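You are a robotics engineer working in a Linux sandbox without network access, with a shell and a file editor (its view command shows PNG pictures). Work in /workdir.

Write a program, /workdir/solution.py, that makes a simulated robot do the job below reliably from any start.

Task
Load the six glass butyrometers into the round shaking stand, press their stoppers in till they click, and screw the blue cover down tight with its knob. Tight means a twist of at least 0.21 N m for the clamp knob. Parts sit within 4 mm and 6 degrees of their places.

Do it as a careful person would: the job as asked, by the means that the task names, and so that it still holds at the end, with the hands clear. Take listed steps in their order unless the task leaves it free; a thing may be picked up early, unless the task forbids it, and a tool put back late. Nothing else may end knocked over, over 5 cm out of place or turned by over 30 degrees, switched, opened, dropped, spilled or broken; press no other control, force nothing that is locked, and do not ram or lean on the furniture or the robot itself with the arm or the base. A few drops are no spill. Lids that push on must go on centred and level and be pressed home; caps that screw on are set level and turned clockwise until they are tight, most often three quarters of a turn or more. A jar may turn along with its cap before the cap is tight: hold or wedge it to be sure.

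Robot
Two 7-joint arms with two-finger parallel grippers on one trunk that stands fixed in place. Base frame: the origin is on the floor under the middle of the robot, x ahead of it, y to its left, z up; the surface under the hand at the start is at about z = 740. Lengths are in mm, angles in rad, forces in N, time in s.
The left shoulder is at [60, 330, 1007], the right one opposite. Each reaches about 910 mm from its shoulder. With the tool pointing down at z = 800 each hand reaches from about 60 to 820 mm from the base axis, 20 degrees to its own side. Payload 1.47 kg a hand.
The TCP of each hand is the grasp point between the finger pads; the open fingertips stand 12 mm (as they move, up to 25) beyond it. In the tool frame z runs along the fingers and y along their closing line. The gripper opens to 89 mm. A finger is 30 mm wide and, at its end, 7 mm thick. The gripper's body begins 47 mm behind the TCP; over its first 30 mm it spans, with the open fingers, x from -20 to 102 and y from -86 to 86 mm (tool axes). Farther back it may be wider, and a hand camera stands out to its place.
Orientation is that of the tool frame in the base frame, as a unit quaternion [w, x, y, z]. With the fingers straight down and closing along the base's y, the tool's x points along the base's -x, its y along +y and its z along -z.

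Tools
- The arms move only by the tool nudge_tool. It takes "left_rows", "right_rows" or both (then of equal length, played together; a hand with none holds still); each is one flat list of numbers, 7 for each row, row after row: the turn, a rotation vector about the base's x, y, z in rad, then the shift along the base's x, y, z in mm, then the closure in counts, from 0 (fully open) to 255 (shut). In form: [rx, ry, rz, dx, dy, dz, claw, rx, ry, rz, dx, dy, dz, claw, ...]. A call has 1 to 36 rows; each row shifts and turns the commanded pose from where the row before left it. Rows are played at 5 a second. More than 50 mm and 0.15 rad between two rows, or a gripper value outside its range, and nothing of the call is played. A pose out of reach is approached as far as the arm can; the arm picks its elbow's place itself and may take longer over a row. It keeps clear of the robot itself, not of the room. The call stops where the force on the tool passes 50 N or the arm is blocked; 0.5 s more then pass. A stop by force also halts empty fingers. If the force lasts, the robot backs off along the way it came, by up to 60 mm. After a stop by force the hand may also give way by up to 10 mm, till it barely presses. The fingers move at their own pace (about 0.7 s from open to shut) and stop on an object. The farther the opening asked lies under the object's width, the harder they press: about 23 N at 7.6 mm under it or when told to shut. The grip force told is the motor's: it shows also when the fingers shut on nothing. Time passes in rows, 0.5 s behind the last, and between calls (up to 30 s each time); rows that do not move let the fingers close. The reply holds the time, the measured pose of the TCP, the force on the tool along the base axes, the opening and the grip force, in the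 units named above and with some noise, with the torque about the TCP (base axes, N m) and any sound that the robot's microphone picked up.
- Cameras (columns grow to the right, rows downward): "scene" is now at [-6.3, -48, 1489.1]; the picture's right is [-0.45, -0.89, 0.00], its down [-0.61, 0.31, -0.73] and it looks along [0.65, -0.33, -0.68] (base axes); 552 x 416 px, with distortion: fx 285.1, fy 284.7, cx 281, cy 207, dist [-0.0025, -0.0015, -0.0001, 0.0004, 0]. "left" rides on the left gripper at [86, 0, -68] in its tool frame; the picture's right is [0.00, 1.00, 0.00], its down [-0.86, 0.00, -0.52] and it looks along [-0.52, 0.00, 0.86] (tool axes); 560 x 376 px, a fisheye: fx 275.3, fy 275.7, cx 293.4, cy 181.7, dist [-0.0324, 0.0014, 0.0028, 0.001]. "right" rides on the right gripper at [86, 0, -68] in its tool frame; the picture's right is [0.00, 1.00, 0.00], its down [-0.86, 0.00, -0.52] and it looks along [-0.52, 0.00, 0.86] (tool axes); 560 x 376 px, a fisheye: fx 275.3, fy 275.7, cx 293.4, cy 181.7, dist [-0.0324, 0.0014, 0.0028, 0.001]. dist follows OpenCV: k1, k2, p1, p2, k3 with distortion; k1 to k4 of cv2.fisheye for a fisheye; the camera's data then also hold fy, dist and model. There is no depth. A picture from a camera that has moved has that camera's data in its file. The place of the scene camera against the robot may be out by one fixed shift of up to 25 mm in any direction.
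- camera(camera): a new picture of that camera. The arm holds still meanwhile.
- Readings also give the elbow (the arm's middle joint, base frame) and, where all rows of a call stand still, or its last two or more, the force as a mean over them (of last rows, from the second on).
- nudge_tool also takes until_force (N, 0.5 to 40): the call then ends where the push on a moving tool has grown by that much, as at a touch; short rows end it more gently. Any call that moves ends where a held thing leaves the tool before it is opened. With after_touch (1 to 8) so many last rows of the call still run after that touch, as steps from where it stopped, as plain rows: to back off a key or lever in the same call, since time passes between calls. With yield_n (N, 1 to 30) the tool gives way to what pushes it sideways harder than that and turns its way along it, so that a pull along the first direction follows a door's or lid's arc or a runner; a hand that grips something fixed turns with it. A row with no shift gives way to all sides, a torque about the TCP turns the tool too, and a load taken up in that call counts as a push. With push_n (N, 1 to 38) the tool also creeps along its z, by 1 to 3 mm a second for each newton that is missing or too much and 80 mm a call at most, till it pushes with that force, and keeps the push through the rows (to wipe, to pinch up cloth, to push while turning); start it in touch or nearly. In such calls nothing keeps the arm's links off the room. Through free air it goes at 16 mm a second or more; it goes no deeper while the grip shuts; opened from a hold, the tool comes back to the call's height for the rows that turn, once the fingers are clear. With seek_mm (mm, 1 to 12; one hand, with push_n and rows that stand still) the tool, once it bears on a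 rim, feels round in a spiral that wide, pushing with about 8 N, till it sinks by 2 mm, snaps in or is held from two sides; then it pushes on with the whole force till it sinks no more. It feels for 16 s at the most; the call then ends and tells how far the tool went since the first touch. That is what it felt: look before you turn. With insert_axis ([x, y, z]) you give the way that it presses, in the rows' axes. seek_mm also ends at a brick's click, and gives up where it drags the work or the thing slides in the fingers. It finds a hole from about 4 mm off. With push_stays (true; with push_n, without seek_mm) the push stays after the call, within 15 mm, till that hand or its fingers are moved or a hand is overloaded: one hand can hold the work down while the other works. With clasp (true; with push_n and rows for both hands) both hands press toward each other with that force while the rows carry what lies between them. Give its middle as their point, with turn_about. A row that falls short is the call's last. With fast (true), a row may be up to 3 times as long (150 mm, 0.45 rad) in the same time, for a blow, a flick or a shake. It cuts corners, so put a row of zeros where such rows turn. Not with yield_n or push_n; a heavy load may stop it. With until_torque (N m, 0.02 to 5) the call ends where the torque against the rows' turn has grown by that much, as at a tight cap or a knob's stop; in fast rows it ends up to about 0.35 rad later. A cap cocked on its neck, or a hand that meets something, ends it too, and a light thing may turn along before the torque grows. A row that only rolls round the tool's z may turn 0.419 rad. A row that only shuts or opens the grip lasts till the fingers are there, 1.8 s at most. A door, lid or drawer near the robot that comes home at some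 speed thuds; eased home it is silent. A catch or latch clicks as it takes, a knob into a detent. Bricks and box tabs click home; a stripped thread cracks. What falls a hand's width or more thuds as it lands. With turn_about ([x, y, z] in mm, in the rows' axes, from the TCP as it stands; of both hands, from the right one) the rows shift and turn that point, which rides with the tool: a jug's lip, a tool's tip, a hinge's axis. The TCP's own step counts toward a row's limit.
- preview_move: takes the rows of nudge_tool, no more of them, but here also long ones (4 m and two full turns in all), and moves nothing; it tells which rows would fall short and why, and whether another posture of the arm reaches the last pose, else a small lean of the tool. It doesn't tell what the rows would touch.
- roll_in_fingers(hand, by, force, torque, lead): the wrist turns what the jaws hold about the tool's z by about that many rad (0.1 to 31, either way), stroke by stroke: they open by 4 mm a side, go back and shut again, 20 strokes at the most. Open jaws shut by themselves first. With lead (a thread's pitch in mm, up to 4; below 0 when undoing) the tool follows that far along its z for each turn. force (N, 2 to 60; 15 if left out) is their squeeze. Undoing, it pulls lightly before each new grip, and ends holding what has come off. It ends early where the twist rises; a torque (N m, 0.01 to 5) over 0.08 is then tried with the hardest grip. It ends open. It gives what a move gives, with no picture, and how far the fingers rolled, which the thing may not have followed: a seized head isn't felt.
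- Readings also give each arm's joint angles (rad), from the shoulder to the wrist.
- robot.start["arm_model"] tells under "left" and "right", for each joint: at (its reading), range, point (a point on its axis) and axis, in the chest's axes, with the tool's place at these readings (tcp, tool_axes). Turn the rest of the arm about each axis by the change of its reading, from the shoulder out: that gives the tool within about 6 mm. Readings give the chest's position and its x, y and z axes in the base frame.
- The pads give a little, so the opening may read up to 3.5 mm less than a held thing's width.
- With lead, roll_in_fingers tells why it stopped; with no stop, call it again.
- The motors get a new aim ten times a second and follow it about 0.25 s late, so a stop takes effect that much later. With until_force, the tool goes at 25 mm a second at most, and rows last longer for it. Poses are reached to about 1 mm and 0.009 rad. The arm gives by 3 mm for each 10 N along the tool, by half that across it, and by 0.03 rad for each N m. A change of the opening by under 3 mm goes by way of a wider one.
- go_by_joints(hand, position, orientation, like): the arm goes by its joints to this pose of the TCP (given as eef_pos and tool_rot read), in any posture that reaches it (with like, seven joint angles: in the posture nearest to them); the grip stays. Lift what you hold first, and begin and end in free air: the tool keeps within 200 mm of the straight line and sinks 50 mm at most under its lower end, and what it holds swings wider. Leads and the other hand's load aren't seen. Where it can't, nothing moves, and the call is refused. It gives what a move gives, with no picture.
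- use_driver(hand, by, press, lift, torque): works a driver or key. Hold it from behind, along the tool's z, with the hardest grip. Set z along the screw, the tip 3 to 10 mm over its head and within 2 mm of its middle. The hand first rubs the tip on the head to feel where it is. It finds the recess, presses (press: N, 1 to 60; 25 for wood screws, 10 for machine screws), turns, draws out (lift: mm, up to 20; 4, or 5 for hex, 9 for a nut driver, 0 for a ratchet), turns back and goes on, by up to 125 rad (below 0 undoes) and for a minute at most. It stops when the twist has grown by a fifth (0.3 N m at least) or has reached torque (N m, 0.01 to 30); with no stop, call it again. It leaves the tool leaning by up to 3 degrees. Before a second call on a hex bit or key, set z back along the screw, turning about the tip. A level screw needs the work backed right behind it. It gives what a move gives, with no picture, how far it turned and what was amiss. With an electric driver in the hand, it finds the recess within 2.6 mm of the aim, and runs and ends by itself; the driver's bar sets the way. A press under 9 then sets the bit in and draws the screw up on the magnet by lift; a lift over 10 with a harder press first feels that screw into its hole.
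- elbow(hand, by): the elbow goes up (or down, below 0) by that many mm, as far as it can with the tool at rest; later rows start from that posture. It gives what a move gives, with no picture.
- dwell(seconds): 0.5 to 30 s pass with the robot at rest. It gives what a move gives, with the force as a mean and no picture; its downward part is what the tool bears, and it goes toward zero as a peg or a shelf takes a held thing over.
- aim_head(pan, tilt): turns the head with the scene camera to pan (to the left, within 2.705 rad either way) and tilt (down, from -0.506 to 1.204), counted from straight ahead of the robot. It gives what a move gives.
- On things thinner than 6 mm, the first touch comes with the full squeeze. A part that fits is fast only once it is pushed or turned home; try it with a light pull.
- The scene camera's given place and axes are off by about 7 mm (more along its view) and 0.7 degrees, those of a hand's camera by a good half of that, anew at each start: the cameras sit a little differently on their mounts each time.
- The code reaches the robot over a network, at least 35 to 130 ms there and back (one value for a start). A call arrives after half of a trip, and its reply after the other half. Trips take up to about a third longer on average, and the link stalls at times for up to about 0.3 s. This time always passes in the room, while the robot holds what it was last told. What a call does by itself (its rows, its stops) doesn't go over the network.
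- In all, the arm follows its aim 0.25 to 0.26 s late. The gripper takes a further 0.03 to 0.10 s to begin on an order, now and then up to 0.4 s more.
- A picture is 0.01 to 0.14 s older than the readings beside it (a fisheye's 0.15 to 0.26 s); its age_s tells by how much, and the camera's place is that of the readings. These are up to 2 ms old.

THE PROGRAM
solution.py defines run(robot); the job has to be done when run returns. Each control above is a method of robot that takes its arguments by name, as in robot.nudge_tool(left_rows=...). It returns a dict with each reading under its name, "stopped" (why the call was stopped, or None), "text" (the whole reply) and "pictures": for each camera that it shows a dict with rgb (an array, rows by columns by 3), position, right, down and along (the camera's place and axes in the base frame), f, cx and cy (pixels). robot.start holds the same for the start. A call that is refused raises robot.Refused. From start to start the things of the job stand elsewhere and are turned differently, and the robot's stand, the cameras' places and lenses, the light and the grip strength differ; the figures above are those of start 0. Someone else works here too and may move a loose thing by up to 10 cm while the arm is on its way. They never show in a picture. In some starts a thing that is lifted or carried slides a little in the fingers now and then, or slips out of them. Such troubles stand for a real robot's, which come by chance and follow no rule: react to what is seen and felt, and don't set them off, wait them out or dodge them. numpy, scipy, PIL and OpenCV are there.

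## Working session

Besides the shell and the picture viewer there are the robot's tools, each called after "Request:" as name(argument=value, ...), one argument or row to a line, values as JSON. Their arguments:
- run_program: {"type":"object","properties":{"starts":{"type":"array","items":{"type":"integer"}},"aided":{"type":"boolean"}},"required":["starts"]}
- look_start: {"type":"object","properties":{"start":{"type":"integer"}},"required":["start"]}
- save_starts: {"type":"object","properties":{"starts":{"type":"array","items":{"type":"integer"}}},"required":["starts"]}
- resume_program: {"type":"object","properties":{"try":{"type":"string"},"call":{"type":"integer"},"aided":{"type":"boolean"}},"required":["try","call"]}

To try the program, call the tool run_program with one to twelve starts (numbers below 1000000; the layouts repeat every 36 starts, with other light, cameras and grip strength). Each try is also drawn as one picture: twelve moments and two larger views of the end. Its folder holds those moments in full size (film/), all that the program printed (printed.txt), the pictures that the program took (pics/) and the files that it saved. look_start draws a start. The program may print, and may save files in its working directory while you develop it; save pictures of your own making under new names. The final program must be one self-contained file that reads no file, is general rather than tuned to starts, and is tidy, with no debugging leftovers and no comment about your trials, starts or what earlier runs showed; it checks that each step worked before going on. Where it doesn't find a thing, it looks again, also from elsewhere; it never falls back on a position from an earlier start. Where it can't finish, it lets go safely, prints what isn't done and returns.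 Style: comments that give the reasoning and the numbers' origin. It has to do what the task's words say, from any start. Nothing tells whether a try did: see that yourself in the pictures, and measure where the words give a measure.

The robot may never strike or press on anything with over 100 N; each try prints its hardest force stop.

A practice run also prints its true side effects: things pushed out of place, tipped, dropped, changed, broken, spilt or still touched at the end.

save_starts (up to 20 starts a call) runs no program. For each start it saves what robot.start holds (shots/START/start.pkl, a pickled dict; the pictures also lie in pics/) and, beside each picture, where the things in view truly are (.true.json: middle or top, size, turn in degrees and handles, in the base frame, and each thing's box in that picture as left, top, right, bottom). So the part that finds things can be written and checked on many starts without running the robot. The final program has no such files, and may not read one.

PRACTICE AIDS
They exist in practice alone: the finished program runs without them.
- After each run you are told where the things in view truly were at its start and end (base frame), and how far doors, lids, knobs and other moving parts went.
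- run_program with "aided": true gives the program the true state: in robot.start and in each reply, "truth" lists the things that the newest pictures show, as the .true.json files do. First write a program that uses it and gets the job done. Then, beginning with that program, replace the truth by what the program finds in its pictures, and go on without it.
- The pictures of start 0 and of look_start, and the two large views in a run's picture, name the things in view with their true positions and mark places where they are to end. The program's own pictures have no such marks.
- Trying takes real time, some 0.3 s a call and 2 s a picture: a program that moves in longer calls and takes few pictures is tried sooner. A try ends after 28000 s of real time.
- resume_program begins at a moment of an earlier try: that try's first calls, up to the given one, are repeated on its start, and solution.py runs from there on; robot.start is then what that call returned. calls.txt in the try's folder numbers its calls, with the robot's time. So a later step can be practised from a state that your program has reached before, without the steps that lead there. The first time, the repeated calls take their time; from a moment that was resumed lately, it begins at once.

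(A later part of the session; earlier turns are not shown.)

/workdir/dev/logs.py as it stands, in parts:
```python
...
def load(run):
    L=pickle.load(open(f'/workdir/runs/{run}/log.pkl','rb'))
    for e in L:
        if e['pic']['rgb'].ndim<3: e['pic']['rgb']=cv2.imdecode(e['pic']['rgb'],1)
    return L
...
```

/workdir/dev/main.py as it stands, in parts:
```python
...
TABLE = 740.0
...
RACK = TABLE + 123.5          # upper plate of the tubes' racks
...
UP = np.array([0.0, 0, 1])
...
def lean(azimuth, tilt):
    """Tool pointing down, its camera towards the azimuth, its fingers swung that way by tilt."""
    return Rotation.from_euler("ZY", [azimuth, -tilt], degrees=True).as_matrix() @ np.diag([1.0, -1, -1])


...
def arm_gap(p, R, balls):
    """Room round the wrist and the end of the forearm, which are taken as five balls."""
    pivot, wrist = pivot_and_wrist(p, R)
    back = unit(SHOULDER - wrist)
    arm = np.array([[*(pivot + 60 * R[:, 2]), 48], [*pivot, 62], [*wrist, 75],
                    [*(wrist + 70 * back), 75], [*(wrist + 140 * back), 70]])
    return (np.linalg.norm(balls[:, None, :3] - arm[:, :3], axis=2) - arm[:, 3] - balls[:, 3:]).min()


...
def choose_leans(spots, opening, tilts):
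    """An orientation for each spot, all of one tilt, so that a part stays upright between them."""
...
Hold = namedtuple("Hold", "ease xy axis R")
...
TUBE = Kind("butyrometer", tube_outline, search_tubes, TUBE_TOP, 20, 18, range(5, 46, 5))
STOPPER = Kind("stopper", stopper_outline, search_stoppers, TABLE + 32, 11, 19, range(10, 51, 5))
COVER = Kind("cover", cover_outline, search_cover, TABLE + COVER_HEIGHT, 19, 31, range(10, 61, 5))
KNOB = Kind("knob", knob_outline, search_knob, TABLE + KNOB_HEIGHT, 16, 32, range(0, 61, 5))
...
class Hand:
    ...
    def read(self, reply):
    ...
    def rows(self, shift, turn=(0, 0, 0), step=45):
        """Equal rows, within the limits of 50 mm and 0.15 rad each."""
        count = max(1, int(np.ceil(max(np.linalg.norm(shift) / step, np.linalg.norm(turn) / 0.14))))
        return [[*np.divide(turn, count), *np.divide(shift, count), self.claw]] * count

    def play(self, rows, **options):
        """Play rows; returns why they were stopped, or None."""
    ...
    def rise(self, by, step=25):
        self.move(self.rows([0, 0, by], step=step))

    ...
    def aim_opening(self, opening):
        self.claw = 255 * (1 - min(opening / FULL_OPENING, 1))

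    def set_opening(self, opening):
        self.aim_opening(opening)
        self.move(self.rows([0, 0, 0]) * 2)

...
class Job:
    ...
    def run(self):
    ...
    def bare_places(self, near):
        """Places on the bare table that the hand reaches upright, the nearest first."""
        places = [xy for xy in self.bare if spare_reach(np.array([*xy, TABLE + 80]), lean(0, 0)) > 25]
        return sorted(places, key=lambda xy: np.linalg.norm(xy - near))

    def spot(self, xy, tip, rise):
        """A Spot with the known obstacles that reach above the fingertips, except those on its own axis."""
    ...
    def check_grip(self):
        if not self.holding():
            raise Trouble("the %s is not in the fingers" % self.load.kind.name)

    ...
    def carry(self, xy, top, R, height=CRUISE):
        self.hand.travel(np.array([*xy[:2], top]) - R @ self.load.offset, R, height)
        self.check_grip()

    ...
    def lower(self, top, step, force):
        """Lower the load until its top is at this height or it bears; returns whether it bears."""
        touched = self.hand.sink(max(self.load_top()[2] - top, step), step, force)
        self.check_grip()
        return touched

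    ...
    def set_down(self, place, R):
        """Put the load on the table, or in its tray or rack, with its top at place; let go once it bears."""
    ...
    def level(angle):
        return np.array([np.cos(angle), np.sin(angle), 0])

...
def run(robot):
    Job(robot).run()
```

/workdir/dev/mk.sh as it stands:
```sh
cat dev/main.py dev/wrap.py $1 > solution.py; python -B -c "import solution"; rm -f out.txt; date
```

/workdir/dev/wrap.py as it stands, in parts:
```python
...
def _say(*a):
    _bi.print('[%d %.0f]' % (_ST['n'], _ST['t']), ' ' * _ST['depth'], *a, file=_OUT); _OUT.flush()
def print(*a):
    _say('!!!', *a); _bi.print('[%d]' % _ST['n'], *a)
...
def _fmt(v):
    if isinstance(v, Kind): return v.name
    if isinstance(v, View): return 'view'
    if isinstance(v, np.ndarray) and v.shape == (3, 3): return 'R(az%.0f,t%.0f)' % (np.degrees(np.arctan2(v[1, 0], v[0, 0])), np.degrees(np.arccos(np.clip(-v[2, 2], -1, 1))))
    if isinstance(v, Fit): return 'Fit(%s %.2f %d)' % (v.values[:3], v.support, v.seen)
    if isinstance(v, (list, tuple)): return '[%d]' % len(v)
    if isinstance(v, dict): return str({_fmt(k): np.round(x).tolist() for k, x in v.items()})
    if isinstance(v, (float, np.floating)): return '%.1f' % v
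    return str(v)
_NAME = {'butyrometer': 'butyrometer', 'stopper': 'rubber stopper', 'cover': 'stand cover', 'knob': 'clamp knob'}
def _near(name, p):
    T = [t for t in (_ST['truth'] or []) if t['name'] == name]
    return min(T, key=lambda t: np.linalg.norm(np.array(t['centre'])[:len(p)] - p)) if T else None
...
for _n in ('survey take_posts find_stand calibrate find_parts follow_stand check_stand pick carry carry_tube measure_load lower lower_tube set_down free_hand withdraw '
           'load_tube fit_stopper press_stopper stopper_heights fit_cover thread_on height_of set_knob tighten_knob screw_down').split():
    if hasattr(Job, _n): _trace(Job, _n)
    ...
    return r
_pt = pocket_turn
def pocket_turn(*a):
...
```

```bash
cd /workdir && python - <<'E'
s=open('dev/wrap.py').read()
s=s.replace("'load_tube fit_stopper press_stopper","'right_tube stand_up plan_turn grip close_views crank_knob roll_knob knob_lean find_strays load_tube fit_stopper press_stopper")
s=s.replace("""    if isinstance(v, (list, tuple)): return '[%d]' % len(v)
""","""    if isinstance(v, Hold): return 'Hold(%.2f %s ax%s %s)' % (v.ease, np.round(v.xy), np.round(v.axis, 2).tolist(), _fmt(v.R))
    if isinstance(v, tuple) and len(v) <= 4: return '(' + ', '.join(_fmt(x) for x in v) + ')'
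    if isinstance(v, (list, tuple)): return '[%d]' % len(v)
""")
s=s.replace("""_pt = pocket_turn""","""_ff, _fl = fit_fallen, fit_leaning_tube
def _quiet(f):
    def g(*a):
        old = _ST['tag']; _ST['tag'] += '/survey'
        try: r = f(*a)
        finally: _ST['tag'] = old
        if r is not None:
            name = 'butyrometer' if f is _fl else _NAME[a[1].name]; t = _near(name, r[0] - 10 * r[1])
            _say('  ', f.__name__, r[0], np.round(r[1], 2).tolist(), 'TRUE', t and (t['centre'], t['foot_top_z'], t['tilt']))
        elif 'survey' not in old: _say('  ', f.__name__, None)
        return r
    return g
fit_fallen, fit_leaning_tube = _quiet(_ff), _quiet(_fl)
_pt = pocket_turn""")
open('dev/wrap.py','w').write(s)
E
sh dev/mk.sh
```

```text
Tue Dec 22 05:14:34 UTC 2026
```

Request:
run_program(
  starts=[5,8,14,16,0,22],
  aided=true,
)

```text
start 5: the program ran to its end; ended at 446 s after 331 calls; force stops 0; side effects: none; picture: runs/026_start5/film.png
truly, at the start (base frame, mm): shaking stand middle [682.0, -418.0, 865.0], turned -157.0 degrees; butyrometer middle [502.0, -446.0, 841.0], turned -135.0 degrees; butyrometer middle [442.0, -506.0, 841.0], turned -135.0 degrees; butyrometer middle [555.0, -499.0, 841.0], turned -135.0 degrees; butyrometer middle [495.0, -559.0, 841.0], turned -135.0 degrees; butyrometer middle [608.0, -552.0, 841.0], turned -135.0 degrees; butyrometer middle [548.0, -612.0, 841.0], turned -135.0 degrees; stand cover middle [823.0, -291.0, 755.0], turned -138.0 degrees; rubber stopper middle [646.0, -172.0, 759.0], turned -135.0 degrees; rubber stopper middle [688.0, -130.0, 759.0], turned -135.0 degrees; rubber stopper middle [682.0, -209.0, 759.0], turned -135.0 degrees; rubber stopper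 middle [725.0, -166.0, 759.0], turned -135.0 degrees; rubber stopper middle [719.0, -246.0, 759.0], turned -135.0 degrees; rubber stopper middle [762.0, -203.0, 759.0], turned -135.0 degrees; clamp knob middle [903.0, -175.0, 751.0], turned -163.0 degrees
truly, at the end (base frame, mm): shaking stand middle [682.0, -418.0, 865.0], turned -157.0 degrees; butyrometer middle [723.0, -448.0, 841.0], turned -57.0 degrees; butyrometer middle [634.0, -438.0, 841.0], turned -155.0 degrees; butyrometer middle [730.0, -397.0, 841.0], turned 173.0 degrees; butyrometer middle [640.0, -386.0, 841.0], turned -94.0 degrees; butyrometer middle [688.0, -367.0, 841.0], turned -155.0 degrees; butyrometer middle [675.0, -469.0, 841.0], turned -84.0 degrees; stand cover middle [823.0, -291.0, 755.0], turned -138.0 degrees; rubber stopper middle [688.0, -367.0, 937.0], turned -155.0 degrees; rubber stopper middle [640.0, -386.0, 937.0], turned -125.0 degrees; rubber stopper middle [730.0, -397.0, 937.0], turned -135.0 degrees; rubber stopper middle [634.0, -438.0, 937.0], turned -126.0 degrees; rubber stopper middle [723.0, -448.0, 937.0], turned -125.0 degrees; rubber stopper middle [675.0, -469.0, 937.0], turned -86.0 degrees; clamp knob middle [903.0, -175.0, 751.0], turned -163.0 degrees; leaflet middle [996.0, -421.0, 873.0], turned -139.0 degrees
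hand_gap(p, R, opening, spot.balls) / 12, arm_gap(p, R, spot.balls) / 30])
    ~~~~~~~~^^^^^^^^^^^^^^^^^^^^^^^^^^^
  File "solution.py", line 181, in hand_gap
    return (np.linalg.norm(outside, axis=2).min(1) - balls[:, 3]).min()
           ~~~~~~~~~~~~~~~~~~~~~~~~~~~~~~~~~~~~~~~~~~~~~~~~~~~~~~~~~~^^
    return umr_minimum(a, axis, None, out, keepdims, initial, where)
ValueError: zero-size array to reduction operation minimum which has no identity

start 8: the program ran to its end; ended at 454 s after 380 calls; force stops 0; side effects: none; picture: runs/026_start8/film.png
truly, at the start (base frame, mm): shaking stand middle [681.0, -445.0, 865.0], turned -133.0 degrees; butyrometer middle [502.0, -446.0, 841.0], turned -135.0 degrees; butyrometer middle [442.0, -506.0, 841.0], turned -135.0 degrees; butyrometer middle [555.0, -499.0, 841.0], turned -135.0 degrees; butyrometer middle [495.0, -559.0, 841.0], turned -135.0 degrees; butyrometer middle [608.0, -552.0, 841.0], turned -135.0 degrees; butyrometer middle [548.0, -612.0, 841.0], turned -135.0 degrees; stand cover middle [866.0, -253.0, 755.0], turned -138.0 degrees; rubber stopper middle [646.0, -172.0, 759.0], turned -135.0 degrees; rubber stopper middle [688.0, -130.0, 759.0], turned -135.0 degrees; rubber stopper middle [682.0, -209.0, 759.0], turned -135.0 degrees; rubber stopper middle [725.0, -166.0, 759.0], turned -135.0 degrees; rubber stopper middle [719.0, -246.0, 759.0], turned -135.0 degrees; rubber stopper middle [762.0, -203.0, 759.0], turned -135.0 degrees; clamp knob middle [731.0, -71.0, 751.0], turned -139.0 degrees
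truly, at the end (base frame, mm): shaking stand middle [681.0, -445.0, 865.0], turned -133.0 degrees; butyrometer middle [665.0, -396.0, 841.0], turned -135.0 degrees; butyrometer middle [646.0, -482.0, 841.0], turned -122.0 degrees; butyrometer middle [732.0, -457.0, 841.0], turned -123.0 degrees; butyrometer middle [630.0, -434.0, 841.0], turned -73.0 degrees; butyrometer middle [717.0, -407.0, 841.0], turned -174.0 degrees; butyrometer middle [697.0, -494.0, 841.0], turned -83.0 degrees; stand cover middle [866.0, -253.0, 755.0], turned -138.0 degrees; rubber stopper middle [665.0, -396.0, 937.0], turned -135.0 degrees; rubber stopper middle [630.0, -434.0, 937.0], turned -155.0 degrees; rubber stopper middle [717.0, -407.0, 937.0], turned -105.0 degrees; rubber stopper middle [646.0, -482.0, 937.0], turned -125.0 degrees; rubber stopper middle [732.0, -457.0, 937.0], turned -135.0 degrees; rubber stopper middle [697.0, -494.0, 937.0], turned -146.0 degrees; clamp knob middle [731.0, -71.0, 751.0], turned -139.0 degrees; leaflet middle [985.0, -422.0, 873.0], turned -135.0 degrees
hand_gap(p, R, opening, spot.balls) / 12, arm_gap(p, R, spot.balls) / 30])
    ~~~~~~~~^^^^^^^^^^^^^^^^^^^^^^^^^^^
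  File "solution.py", line 181, in hand_gap
    return (np.linalg.norm(outside, axis=2).min(1) - balls[:, 3]).min()
           ~~~~~~~~~~~~~~~~~~~~~~~~~~~~~~~~~~~~~~~~~~~~~~~~~~~~~~~~~~^^
    return umr_minimum(a, axis, None, out, keepdims, initial, where)
ValueError: zero-size array to reduction operation minimum which has no identity

start 14: the program ran to its end; ended at 479 s after 374 calls; force stops 0; side effects: none; picture: runs/026_start14/film.png
truly, at the start (base frame, mm): shaking stand middle [711.0, -432.0, 865.0], turned -143.0 degrees; butyrometer middle [502.0, -445.0, 841.0], turned -135.0 degrees; butyrometer middle [442.0, -506.0, 841.0], turned -135.0 degrees; butyrometer middle [555.0, -499.0, 841.0], turned -135.0 degrees; butyrometer middle [495.0, -559.0, 841.0], turned -135.0 degrees; butyrometer middle [608.0, -552.0, 841.0], turned -135.0 degrees; butyrometer middle [548.0, -612.0, 841.0], turned -135.0 degrees; stand cover middle [861.0, -284.0, 755.0], turned -149.0 degrees; rubber stopper middle [646.0, -172.0, 759.0], turned -135.0 degrees; rubber stopper middle [688.0, -129.0, 759.0], turned -135.0 degrees; rubber stopper middle [682.0, -209.0, 759.0], turned -135.0 degrees; rubber stopper middle [725.0, -166.0, 759.0], turned -135.0 degrees; rubber stopper middle [719.0, -245.0, 759.0], turned -135.0 degrees; rubber stopper middle [762.0, -203.0, 759.0], turned -135.0 degrees; clamp knob middle [801.0, -99.0, 751.0], turned -136.0 degrees
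truly, at the end (base frame, mm): shaking stand middle [711.0, -432.0, 865.0], turned -143.0 degrees; butyrometer middle [705.0, -380.0, 841.0], turned -145.0 degrees; butyrometer middle [669.0, -463.0, 841.0], turned -134.0 degrees; butyrometer middle [760.0, -452.0, 841.0], turned -135.0 degrees; butyrometer middle [663.0, -411.0, 841.0], turned -83.0 degrees; butyrometer middle [752.0, -401.0, 841.0], turned -175.0 degrees; butyrometer middle [717.0, -483.0, 841.0], turned -94.0 degrees; stand cover middle [861.0, -284.0, 755.0], turned -149.0 degrees; rubber stopper middle [669.0, -463.0, 937.0], turned -135.0 degrees; rubber stopper middle [663.0, -410.0, 937.0], turned -115.0 degrees; rubber stopper middle [752.0, -401.0, 937.0], turned -116.0 degrees; rubber stopper middle [705.0, -380.0, 937.0], turned -145.0 degrees; rubber stopper middle [759.0, -452.0, 937.0], turned -135.0 degrees; rubber stopper middle [717.0, -483.0, 937.0], turned -156.0 degrees; clamp knob middle [801.0, -99.0, 751.0], turned -136.0 degrees; leaflet middle [996.0, -486.0, 873.0], turned -145.0 degrees
hand_gap(p, R, opening, spot.balls) / 12, arm_gap(p, R, spot.balls) / 30])
    ~~~~~~~~^^^^^^^^^^^^^^^^^^^^^^^^^^^
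  File "solution.py", line 181, in hand_gap
    return (np.linalg.norm(outside, axis=2).min(1) - balls[:, 3]).min()
           ~~~~~~~~~~~~~~~~~~~~~~~~~~~~~~~~~~~~~~~~~~~~~~~~~~~~~~~~~~^^
    return umr_minimum(a, axis, None, out, keepdims, initial, where)
ValueError: zero-size array to reduction operation minimum which has no identity

start 16: the program ran to its end; ended at 456 s after 348 calls; force stops 0; side effects: none; picture: runs/026_start16/film.png
truly, at the start (base frame, mm): shaking stand middle [637.0, -399.0, 865.0], turned -125.0 degrees; butyrometer middle [502.0, -446.0, 841.0], turned -135.0 degrees; butyrometer middle [442.0, -506.0, 841.0], turned -135.0 degrees; butyrometer middle [555.0, -499.0, 841.0], turned -135.0 degrees; butyrometer middle [495.0, -559.0, 841.0], turned -135.0 degrees; butyrometer middle [608.0, -552.0, 841.0], turned -135.0 degrees; butyrometer middle [548.0, -612.0, 841.0], turned -135.0 degrees; stand cover middle [883.0, -298.0, 755.0], turned -152.0 degrees; rubber stopper middle [646.0, -172.0, 759.0], turned -135.0 degrees; rubber stopper middle [688.0, -130.0, 759.0], turned -135.0 degrees; rubber stopper middle [682.0, -209.0, 759.0], turned -135.0 degrees; rubber stopper middle [725.0, -166.0, 759.0], turned -135.0 degrees; rubber stopper middle [719.0, -246.0, 759.0], turned -135.0 degrees; rubber stopper middle [762.0, -203.0, 759.0], turned -135.0 degrees; clamp knob middle [832.0, -103.0, 751.0], turned -151.0 degrees
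truly, at the end (base frame, mm): shaking stand middle [638.0, -399.0, 865.0], turned -125.0 degrees; butyrometer middle [689.0, -405.0, 841.0], turned -135.0 degrees; butyrometer middle [585.0, -395.0, 841.0], turned -65.0 degrees; butyrometer middle [667.0, -356.0, 841.0], turned -85.0 degrees; butyrometer middle [660.0, -447.0, 841.0], turned 176.0 degrees; butyrometer middle [615.0, -353.0, 841.0], turned -125.0 degrees; butyrometer middle [608.0, -443.0, 841.0], turned -123.0 degrees; stand cover middle [883.0, -298.0, 755.0], turned -152.0 degrees; rubber stopper middle [667.0, -356.0, 937.0], turned 175.0 degrees; rubber stopper middle [585.0, -395.0, 937.0], turned -145.0 degrees; rubber stopper middle [660.0, -447.0, 937.0], turned 158.0 degrees; rubber stopper middle [615.0, -353.0, 937.0], turned -146.0 degrees; rubber stopper middle [689.0, -405.0, 937.0], turned -145.0 degrees; rubber stopper middle [608.0, -443.0, 937.0], turned -95.0 degrees; clamp knob middle [832.0, -103.0, 751.0], turned -151.0 degrees
hand_gap(p, R, opening, spot.balls) / 12, arm_gap(p, R, spot.balls) / 30])
    ~~~~~~~~^^^^^^^^^^^^^^^^^^^^^^^^^^^
  File "solution.py", line 181, in hand_gap
    return (np.linalg.norm(outside, axis=2).min(1) - balls[:, 3]).min()
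           ~~~~~~~~~~~~~~~~~~~~~~~~~~~~~~~~~~~~~~~~~~~~~~~~~~~~~~~~~~^^
    return umr_minimum(a, axis, None, out, keepdims, initial, where)
ValueError: zero-size array to reduction operation minimum which has no identity

start 0: the program ran to its end; ended at 446 s after 376 calls; force stops 0; side effects: none; picture: runs/026_start0/film.png
truly, at the start (base frame, mm): shaking stand middle [655.0, -402.0, 865.0], turned -162.0 degrees; butyrometer middle [502.0, -446.0, 841.0], turned -135.0 degrees; butyrometer middle [442.0, -506.0, 841.0], turned -135.0 degrees; butyrometer middle [555.0, -499.0, 841.0], turned -135.0 degrees; butyrometer middle [495.0, -559.0, 841.0], turned -135.0 degrees; butyrometer middle [608.0, -552.0, 841.0], turned -135.0 degrees; butyrometer middle [548.0, -612.0, 841.0], turned -135.0 degrees; stand cover middle [850.0, -271.0, 755.0], turned -125.0 degrees; rubber stopper middle [646.0, -172.0, 759.0], turned -135.0 degrees; rubber stopper middle [688.0, -130.0, 759.0], turned -135.0 degrees; rubber stopper middle [682.0, -209.0, 759.0], turned -135.0 degrees; rubber stopper middle [725.0, -166.0, 759.0], turned -135.0 degrees; rubber stopper middle [719.0, -246.0, 759.0], turned -135.0 degrees; rubber stopper middle [762.0, -203.0, 759.0], turned -135.0 degrees; clamp knob middle [778.0, -122.0, 751.0], turned -125.0 degrees
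truly, at the end (base frame, mm): shaking stand middle [655.0, -402.0, 865.0], turned -162.0 degrees; butyrometer middle [693.0, -437.0, 841.0], turned -155.0 degrees; butyrometer middle [606.0, -418.0, 841.0], turned -154.0 degrees; butyrometer middle [704.0, -386.0, 841.0], turned -115.0 degrees; butyrometer middle [617.0, -367.0, 841.0], turned -105.0 degrees; butyrometer middle [666.0, -350.0, 841.0], turned -165.0 degrees; butyrometer middle [644.0, -452.0, 841.0], turned -95.0 degrees; stand cover middle [850.0, -271.0, 755.0], turned -125.0 degrees; rubber stopper middle [644.0, -452.0, 937.0], turned -95.0 degrees; rubber stopper middle [606.0, -418.0, 937.0], turned -155.0 degrees; rubber stopper middle [693.0, -437.0, 937.0], turned 175.0 degrees; rubber stopper middle [617.0, -367.0, 937.0], turned -125.0 degrees; rubber stopper middle [704.0, -386.0, 937.0], turned -135.0 degrees; rubber stopper middle [666.0, -350.0, 937.0], turned -165.0 degrees; clamp knob middle [778.0, -122.0, 751.0], turned -125.0 degrees; leaflet middle [974.0, -458.0, 873.0], turned -141.0 degrees
hand_gap(p, R, opening, spot.balls) / 12, arm_gap(p, R, spot.balls) / 30])
    ~~~~~~~~^^^^^^^^^^^^^^^^^^^^^^^^^^^
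  File "solution.py", line 181, in hand_gap
    return (np.linalg.norm(outside, axis=2).min(1) - balls[:, 3]).min()
           ~~~~~~~~~~~~~~~~~~~~~~~~~~~~~~~~~~~~~~~~~~~~~~~~~~~~~~~~~~^^
    return umr_minimum(a, axis, None, out, keepdims, initial, where)
ValueError: zero-size array to reduction operation minimum which has no identity

start 22: the program ran to its end; ended at 426 s after 319 calls; force stops 0; side effects: none; picture: runs/026_start22/film.png
truly, at the start (base frame, mm): shaking stand middle [707.0, -418.0, 865.0], turned -130.0 degrees; butyrometer middle [502.0, -446.0, 841.0], turned -135.0 degrees; butyrometer middle [442.0, -506.0, 841.0], turned -135.0 degrees; butyrometer middle [555.0, -499.0, 841.0], turned -135.0 degrees; butyrometer middle [495.0, -559.0, 841.0], turned -135.0 degrees; butyrometer middle [608.0, -552.0, 841.0], turned -135.0 degrees; butyrometer middle [548.0, -612.0, 841.0], turned -135.0 degrees; stand cover middle [828.0, -280.0, 755.0], turned -133.0 degrees; rubber stopper middle [646.0, -172.0, 759.0], turned -135.0 degrees; rubber stopper middle [688.0, -130.0, 759.0], turned -135.0 degrees; rubber stopper middle [682.0, -209.0, 759.0], turned -135.0 degrees; rubber stopper middle [725.0, -166.0, 759.0], turned -135.0 degrees; rubber stopper middle [719.0, -246.0, 759.0], turned -135.0 degrees; rubber stopper middle [762.0, -203.0, 759.0], turned -135.0 degrees; clamp knob middle [855.0, -124.0, 751.0], turned -103.0 degrees
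truly, at the end (base frame, mm): shaking stand middle [707.0, -418.0, 865.0], turned -130.0 degrees; butyrometer middle [690.0, -370.0, 841.0], turned -135.0 degrees; butyrometer middle [674.0, -458.0, 841.0], turned -124.0 degrees; butyrometer middle [758.0, -428.0, 841.0], turned -124.0 degrees; butyrometer middle [656.0, -409.0, 841.0], turned -75.0 degrees; butyrometer middle [740.0, -379.0, 841.0], turned -166.0 degrees; butyrometer middle [725.0, -468.0, 841.0], turned -83.0 degrees; stand cover middle [828.0, -280.0, 755.0], turned -133.0 degrees; rubber stopper middle [674.0, -458.0, 937.0], turned -125.0 degrees; rubber stopper middle [656.0, -409.0, 937.0], turned 175.0 degrees; rubber stopper middle [740.0, -379.0, 937.0], turned -105.0 degrees; rubber stopper middle [690.0, -370.0, 937.0], turned -145.0 degrees; rubber stopper middle [758.0, -428.0, 937.0], turned -135.0 degrees; rubber stopper middle [725.0, -468.0, 937.0], turned -145.0 degrees; clamp knob middle [855.0, -124.0, 751.0], turned -103.0 degrees; leaflet middle [938.0, -514.0, 873.0], turned -129.0 degrees
hand_gap(p, R, opening, spot.balls) / 12, arm_gap(p, R, spot.balls) / 30])
    ~~~~~~~~^^^^^^^^^^^^^^^^^^^^^^^^^^^
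  File "solution.py", line 181, in hand_gap
    return (np.linalg.norm(outside, axis=2).min(1) - balls[:, 3]).min()
           ~~~~~~~~~~~~~~~~~~~~~~~~~~~~~~~~~~~~~~~~~~~~~~~~~~~~~~~~~~^^
    return umr_minimum(a, axis, None, out, keepdims, initial, where)
ValueError: zero-size array to reduction operation minimum which has no identity
```

```bash
cd /workdir && python - <<'E'
s=open('dev/main.py').read()
s=s.replace("return (np.linalg.norm(outside, axis=2).min(1) - balls[:, 3]).min()","return (np.linalg.norm(outside, axis=2).min(1) - balls[:, 3]).min(initial=np.inf)")
s=s.replace("- arm[:, 3] - balls[:, 3:]).min()","- arm[:, 3] - balls[:, 3:]).min(initial=np.inf)")
open('dev/main.py','w').write(s)
import json,glob,pickle
T={}
for k in range(36):
    for f in glob.glob('shots/%d/pics/*.true.json'%k):
        d=json.load(open(f)); d=d if isinstance(d,list) else d.get('things',d)
        for t in d:
            if t['name']=='shaking stand': T[k]=t
print(len(T)); print(T[0])
print({k:(t.get('centre') or t.get('middle'))[:2]+[t.get('yaw')] for k,t in T.items()})
E
ls runs | tail -8; sed -n 1,40p runs/026_start5/out.txt | cut -c1-200
```

```text
36
{'name': 'shaking stand', 'centre': [655.0, -402.0, 865.0], 'size': [150.0, 150.0, 250.0], 'yaw': -162.0, 'tilt': 0, 'foot_top_z': [740.0, 990.0], 'box': [-9, 171, 34, 249]}
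{0: [655.0, -402.0, -162.0], 1: [664.0, -402.0, -121.0], 2: [662.0, -412.0, -162.0], 3: [675.0, -410.0, -128.0], 4: [663.0, -368.0, -120.0], 5: [682.0, -418.0, -157.0], 6: [670.0, -383.0, -142.0], 7: [661.0, -418.0, -109.0], 8: [681.0, -445.0, -133.0], 9: [691.0, -426.0, -147.0], 10: [650.0, -379.0, -145.0], 11: [635.0, -390.0, -124.0], 12: [697.0, -411.0, -150.0], 13: [695.0, -421.0, -150.0], 14: [711.0, -432.0, -143.0], 15: [655.0, -370.0, -121.0], 16: [637.0, -399.0, -125.0], 17: [654.0, -396.0, -139.0], 18: [651.0, -391.0, -140.0], 19: [679.0, -397.0, -152.0], 20: [718.0, -400.0, -136.0], 21: [654.0, -389.0, -138.0], 22: [707.0, -418.0, -130.0], 23: [659.0, -373.0, -141.0], 24: [664.0, -378.0, -135.0], 25: [713.0, -417.0, -127.0], 26: [655.0, -426.0, -139.0], 27: [675.0, -413.0, -161.0], 28: [643.0, -385.0, -101.0], 29: [650.0, -370.0, -149.0], 30: [660.0, -394.0, -153.0], 31: [652.0, -401.0, -157.0], 32: [673.0, -396.0, -160.0], 33: [649.0, -385.0, -103.0], 34: [671.0, -410.0, -125.0], 35: [660.0, -414.0, -151.0]}
025_start5
025_start8
026_start0
026_start14
026_start16
026_start22
026_start5
026_start8
[0 0]  survey
[0 0]   take_posts
[15 26]   find_stand [3]
[15 26]    = find_stand [ 687.3 -415.2    0.4]
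[15 26]   calibrate [3]
[33 48]    find_parts [9]
[33 48]     = find_parts {'butyrometer': [[555.0, -498.0], [547.0, -611.0], [501.0, -445.0], [494.0, -558.0], [608.0, -551.0], [441.0, -505.0]], 'stopper': [[724.0, -166.0], [761.0, -203.0], [687.0, -
[33 48]    = calibrate [9] stand [ 681.1 -417.4] 23.2 TRUE [682.0, -418.0] -157.0 [2.9 2.3 0.9] [-6.4  7.1 -3.4] [0.  0.3 0. ]
[33 48]   find_parts [9]
[33 48]    = find_parts {'butyrometer': [[555.0, -498.0], [501.0, -445.0], [547.0, -611.0], [608.0, -551.0], [494.0, -558.0], [441.0, -505.0]], 'stopper': [[761.0, -203.0], [688.0, -129.0], [724.0, -1
[33 48]   find_strays [9] butyrometer
[33 48]    = find_strays [0]
[33 48]   find_strays [9] stopper
[33 48]    = find_strays [0]
[33 48]   find_strays [9] knob
[33 48]    = find_strays [0]
[33 48]   = survey None stand [ 681.1 -417.4] 23.2 TRUE [682.0, -418.0] -157.0
[33 48]  load_tube
[33 48]   pick butyrometer [ 554.6 -498.1] R(az-20,t45)
[38 60]      fit Fit([ 554.8 -498.1] 0.55 31)
[38 60]    grip butyrometer 18 [ 554.8 -498.1  936. ] [ 549.6 -495.9  943.6] R(az-20,t45)
[44 66]    = pick None top [ 554.6 -498.9  960.3] w 17.6
[47 69]   check_stand view
[47 69]      fit Fit([ 681.  -417.5    0.4] 0.91 130)
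[47 69]   carry_tube [ 729. -397.] R(az-70,t45)
[50 74]    = carry_tube None top [ 728.6 -396.2 1072.5] w 17.6
[52 75]   follow_stand view
[52 75]      fit Fit([ 680.7 -417.3    0.4] 0.90 115)
[52 75]    = follow_stand None stand [ 680.7 -417.3] 23.2 TRUE [682.0, -418.0] -157.0
[52 75]   lower_tube [ 728.5 -396.9]
[52 75]    lower 974.0 5 5
[53 79]     = lower False top [ 729.5 -396.2  973.5] w 17.6
[55 81]    lower 944.0 3 5
[56 84]     = lower False top [ 728.6 -397.2  944.2] w 17.6
[56 84]    lower 930.0 1 4
[57 87]        > nudge_tool {'until_force': 4} | row 13: touch | [] F [-0.5, -0.4, -0.2] z [727.3, -391.5, 945.2] 
[57 87]     = lower True top [ 729.  -397.1  937.6] w 17.6
[57 87]    = lower_tube 1.6
[59 89]  load_tube
[59 89]   pick butyrometer [ 607.7 -551.2] R(az-20,t10)
```

```bash
cd /workdir && cat > dev/inject.py <<'E'

# ======== fault injection (development only) ========
_LAYOUTS = {0: [655.0, -402.0, -162.0], 1: [664.0, -402.0, -121.0], 2: [662.0, -412.0, -162.0], 3: [675.0, -410.0, -128.0], 4: [663.0, -368.0, -120.0], 5: [682.0, -418.0, -157.0], 6: [670.0, -383.0, -142.0], 7: [661.0, -418.0, -109.0], 8: [681.0, -445.0, -133.0], 9: [691.0, -426.0, -147.0], 10: [650.0, -379.0, -145.0], 11: [635.0, -390.0, -124.0], 12: [697.0, -411.0, -150.0], 13: [695.0, -421.0, -150.0], 14: [711.0, -432.0, -143.0], 15: [655.0, -370.0, -121.0], 16: [637.0, -399.0, -125.0], 17: [654.0, -396.0, -139.0], 18: [651.0, -391.0, -140.0], 19: [679.0, -397.0, -152.0], 20: [718.0, -400.0, -136.0], 21: [654.0, -389.0, -138.0], 22: [707.0, -418.0, -130.0], 23: [659.0, -373.0, -141.0], 24: [664.0, -378.0, -135.0], 25: [713.0, -417.0, -127.0], 26: [655.0, -426.0, -139.0], 27: [675.0, -413.0, -161.0], 28: [643.0, -385.0, -101.0], 29: [650.0, -370.0, -149.0], 30: [660.0, -394.0, -153.0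], 31: [652.0, -401.0, -157.0], 32: [673.0, -396.0, -160.0], 33: [649.0, -385.0, -103.0], 34: [671.0, -410.0, -125.0], 35: [660.0, -414.0, -151.0]}
def _layout(robot):
    t = [t for t in robot.start['truth'] if t['name'] == 'shaking stand'][0]
    return min(_LAYOUTS, key=lambda k: np.linalg.norm(np.subtract(_LAYOUTS[k], [*t['centre'][:2], t['yaw']])))
def _let_go(J, extra=7):
    h = J.hand; h.aim_opening(J.load.width + extra); h.play(h.rows([0, 0, 0]) + h.rows([0, 0, 60], step=25) + h.rows([0, 0, 0]) * 5); h.set_opening(0)
def f_lean(heading):
    def f(J):
        h = J.hand; h.rise(10); pivot = np.array([*J.load.place[:2], RACK]) - h.p
        h.play(h.rows([0, 0, 0], np.radians(20) * np.cross(UP, Job.level(np.radians(heading)))), turn_about=[float(x) for x in pivot])
        h.set_opening(J.load.width + 20); h.rise(60); h.set_opening(0)
    return f
def f_drop(rise, dx=0, dy=0):
    def f(J):
        J.hand.play(J.hand.rows([dx, dy, rise], step=25)); _let_go(J)
    return f
def f_table(height, tilt_by=0):
    def f(J):
        h = J.hand; xy = J.bare_places(np.array([540., -320]))[0]; R = h.R
        if tilt_by: R = lean(np.degrees(np.arctan2(R[1, 0], R[0, 0])), np.degrees(np.arccos(-R[2, 2])) + tilt_by)
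        J.carry(xy, TABLE + height, R); _let_go(J)
    return f
def f_lay(azimuth):
    def f(J):
        h = J.hand; kind = J.load.kind; J.set_down(J.load.place, J.load.orientation)
        xy = h.p[:2] + (h.R @ [0, 0, 16])[:2]; xy = J._last_xy
        R, = choose_leans([J.spot(xy, kind.top - kind.depth, 60)], kind.width + 14, [60]); _pick0(J, kind, xy, R)
        J.carry(J.bare_places(np.array([540., -320]))[0], TABLE + kind.width / 2 + 16, lean(azimuth, -30)); J.lower(TABLE + kind.width / 2 - 4, 2, 3)
        h.set_opening(kind.width + 14); h.rise(50); h.set_opening(0)
    return f
_pick0 = Job.pick; _PLAN = []; _COUNT = {}
def _pick(J, kind, xy, R):
    _pick0(J, kind, xy, R); J._last_xy = J.load.place[:2]
    n = _COUNT[kind] = _COUNT.get(kind, 0) + 1
    for k, m, f in _PLAN:
        if k is kind and m == n:
            _say('INJECT', kind.name, f.__qualname__.split('.')[0]); f(J); J.check_grip()
Job.pick = _pick
def _run(robot):
    k = _layout(robot); _say('layout', k)
    for item in _SCENARIOS.get(k, []):
        item() if callable(item) else _PLAN.append(item)
    Job(robot).run()
def crank(tilt):
    def f():
        old = Job.knob_lean
        Job.knob_lean = lambda J: (old(J)[0], tilt)
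    return f
E
cat > dev/x4.py <<'E'
_SCENARIOS = {
 5: [(TUBE, 1, f_lean(0)), (STOPPER, 2, f_drop(10))],
 8: [(TUBE, 2, f_lean(130)), (STOPPER, 1, f_drop(25)), crank(20)],
 14: [(TUBE, 4, f_lean(-90)), (STOPPER, 3, f_drop(15, 6, 0))],
 16: [(STOPPER, 1, f_table(70)), (KNOB, 1, f_lay(-20))],
 0: [(STOPPER, 4, f_table(60, 30)), (KNOB, 1, f_drop(40))],
 22: [(STOPPER, 6, f_drop(30, 0, 8)), crank(30)],
 25: [(STOPPER, 2, f_drop(60)), (KNOB, 1, f_lay(50))],
 20: [(STOPPER, 1, f_drop(5, -8, 8)), (COVER, 1, f_drop(40))],
}
E
cat dev/inject.py dev/x4.py > dev/xx.py; sh dev/mk.sh dev/xx.py
```

```text
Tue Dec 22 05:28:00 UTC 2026
```

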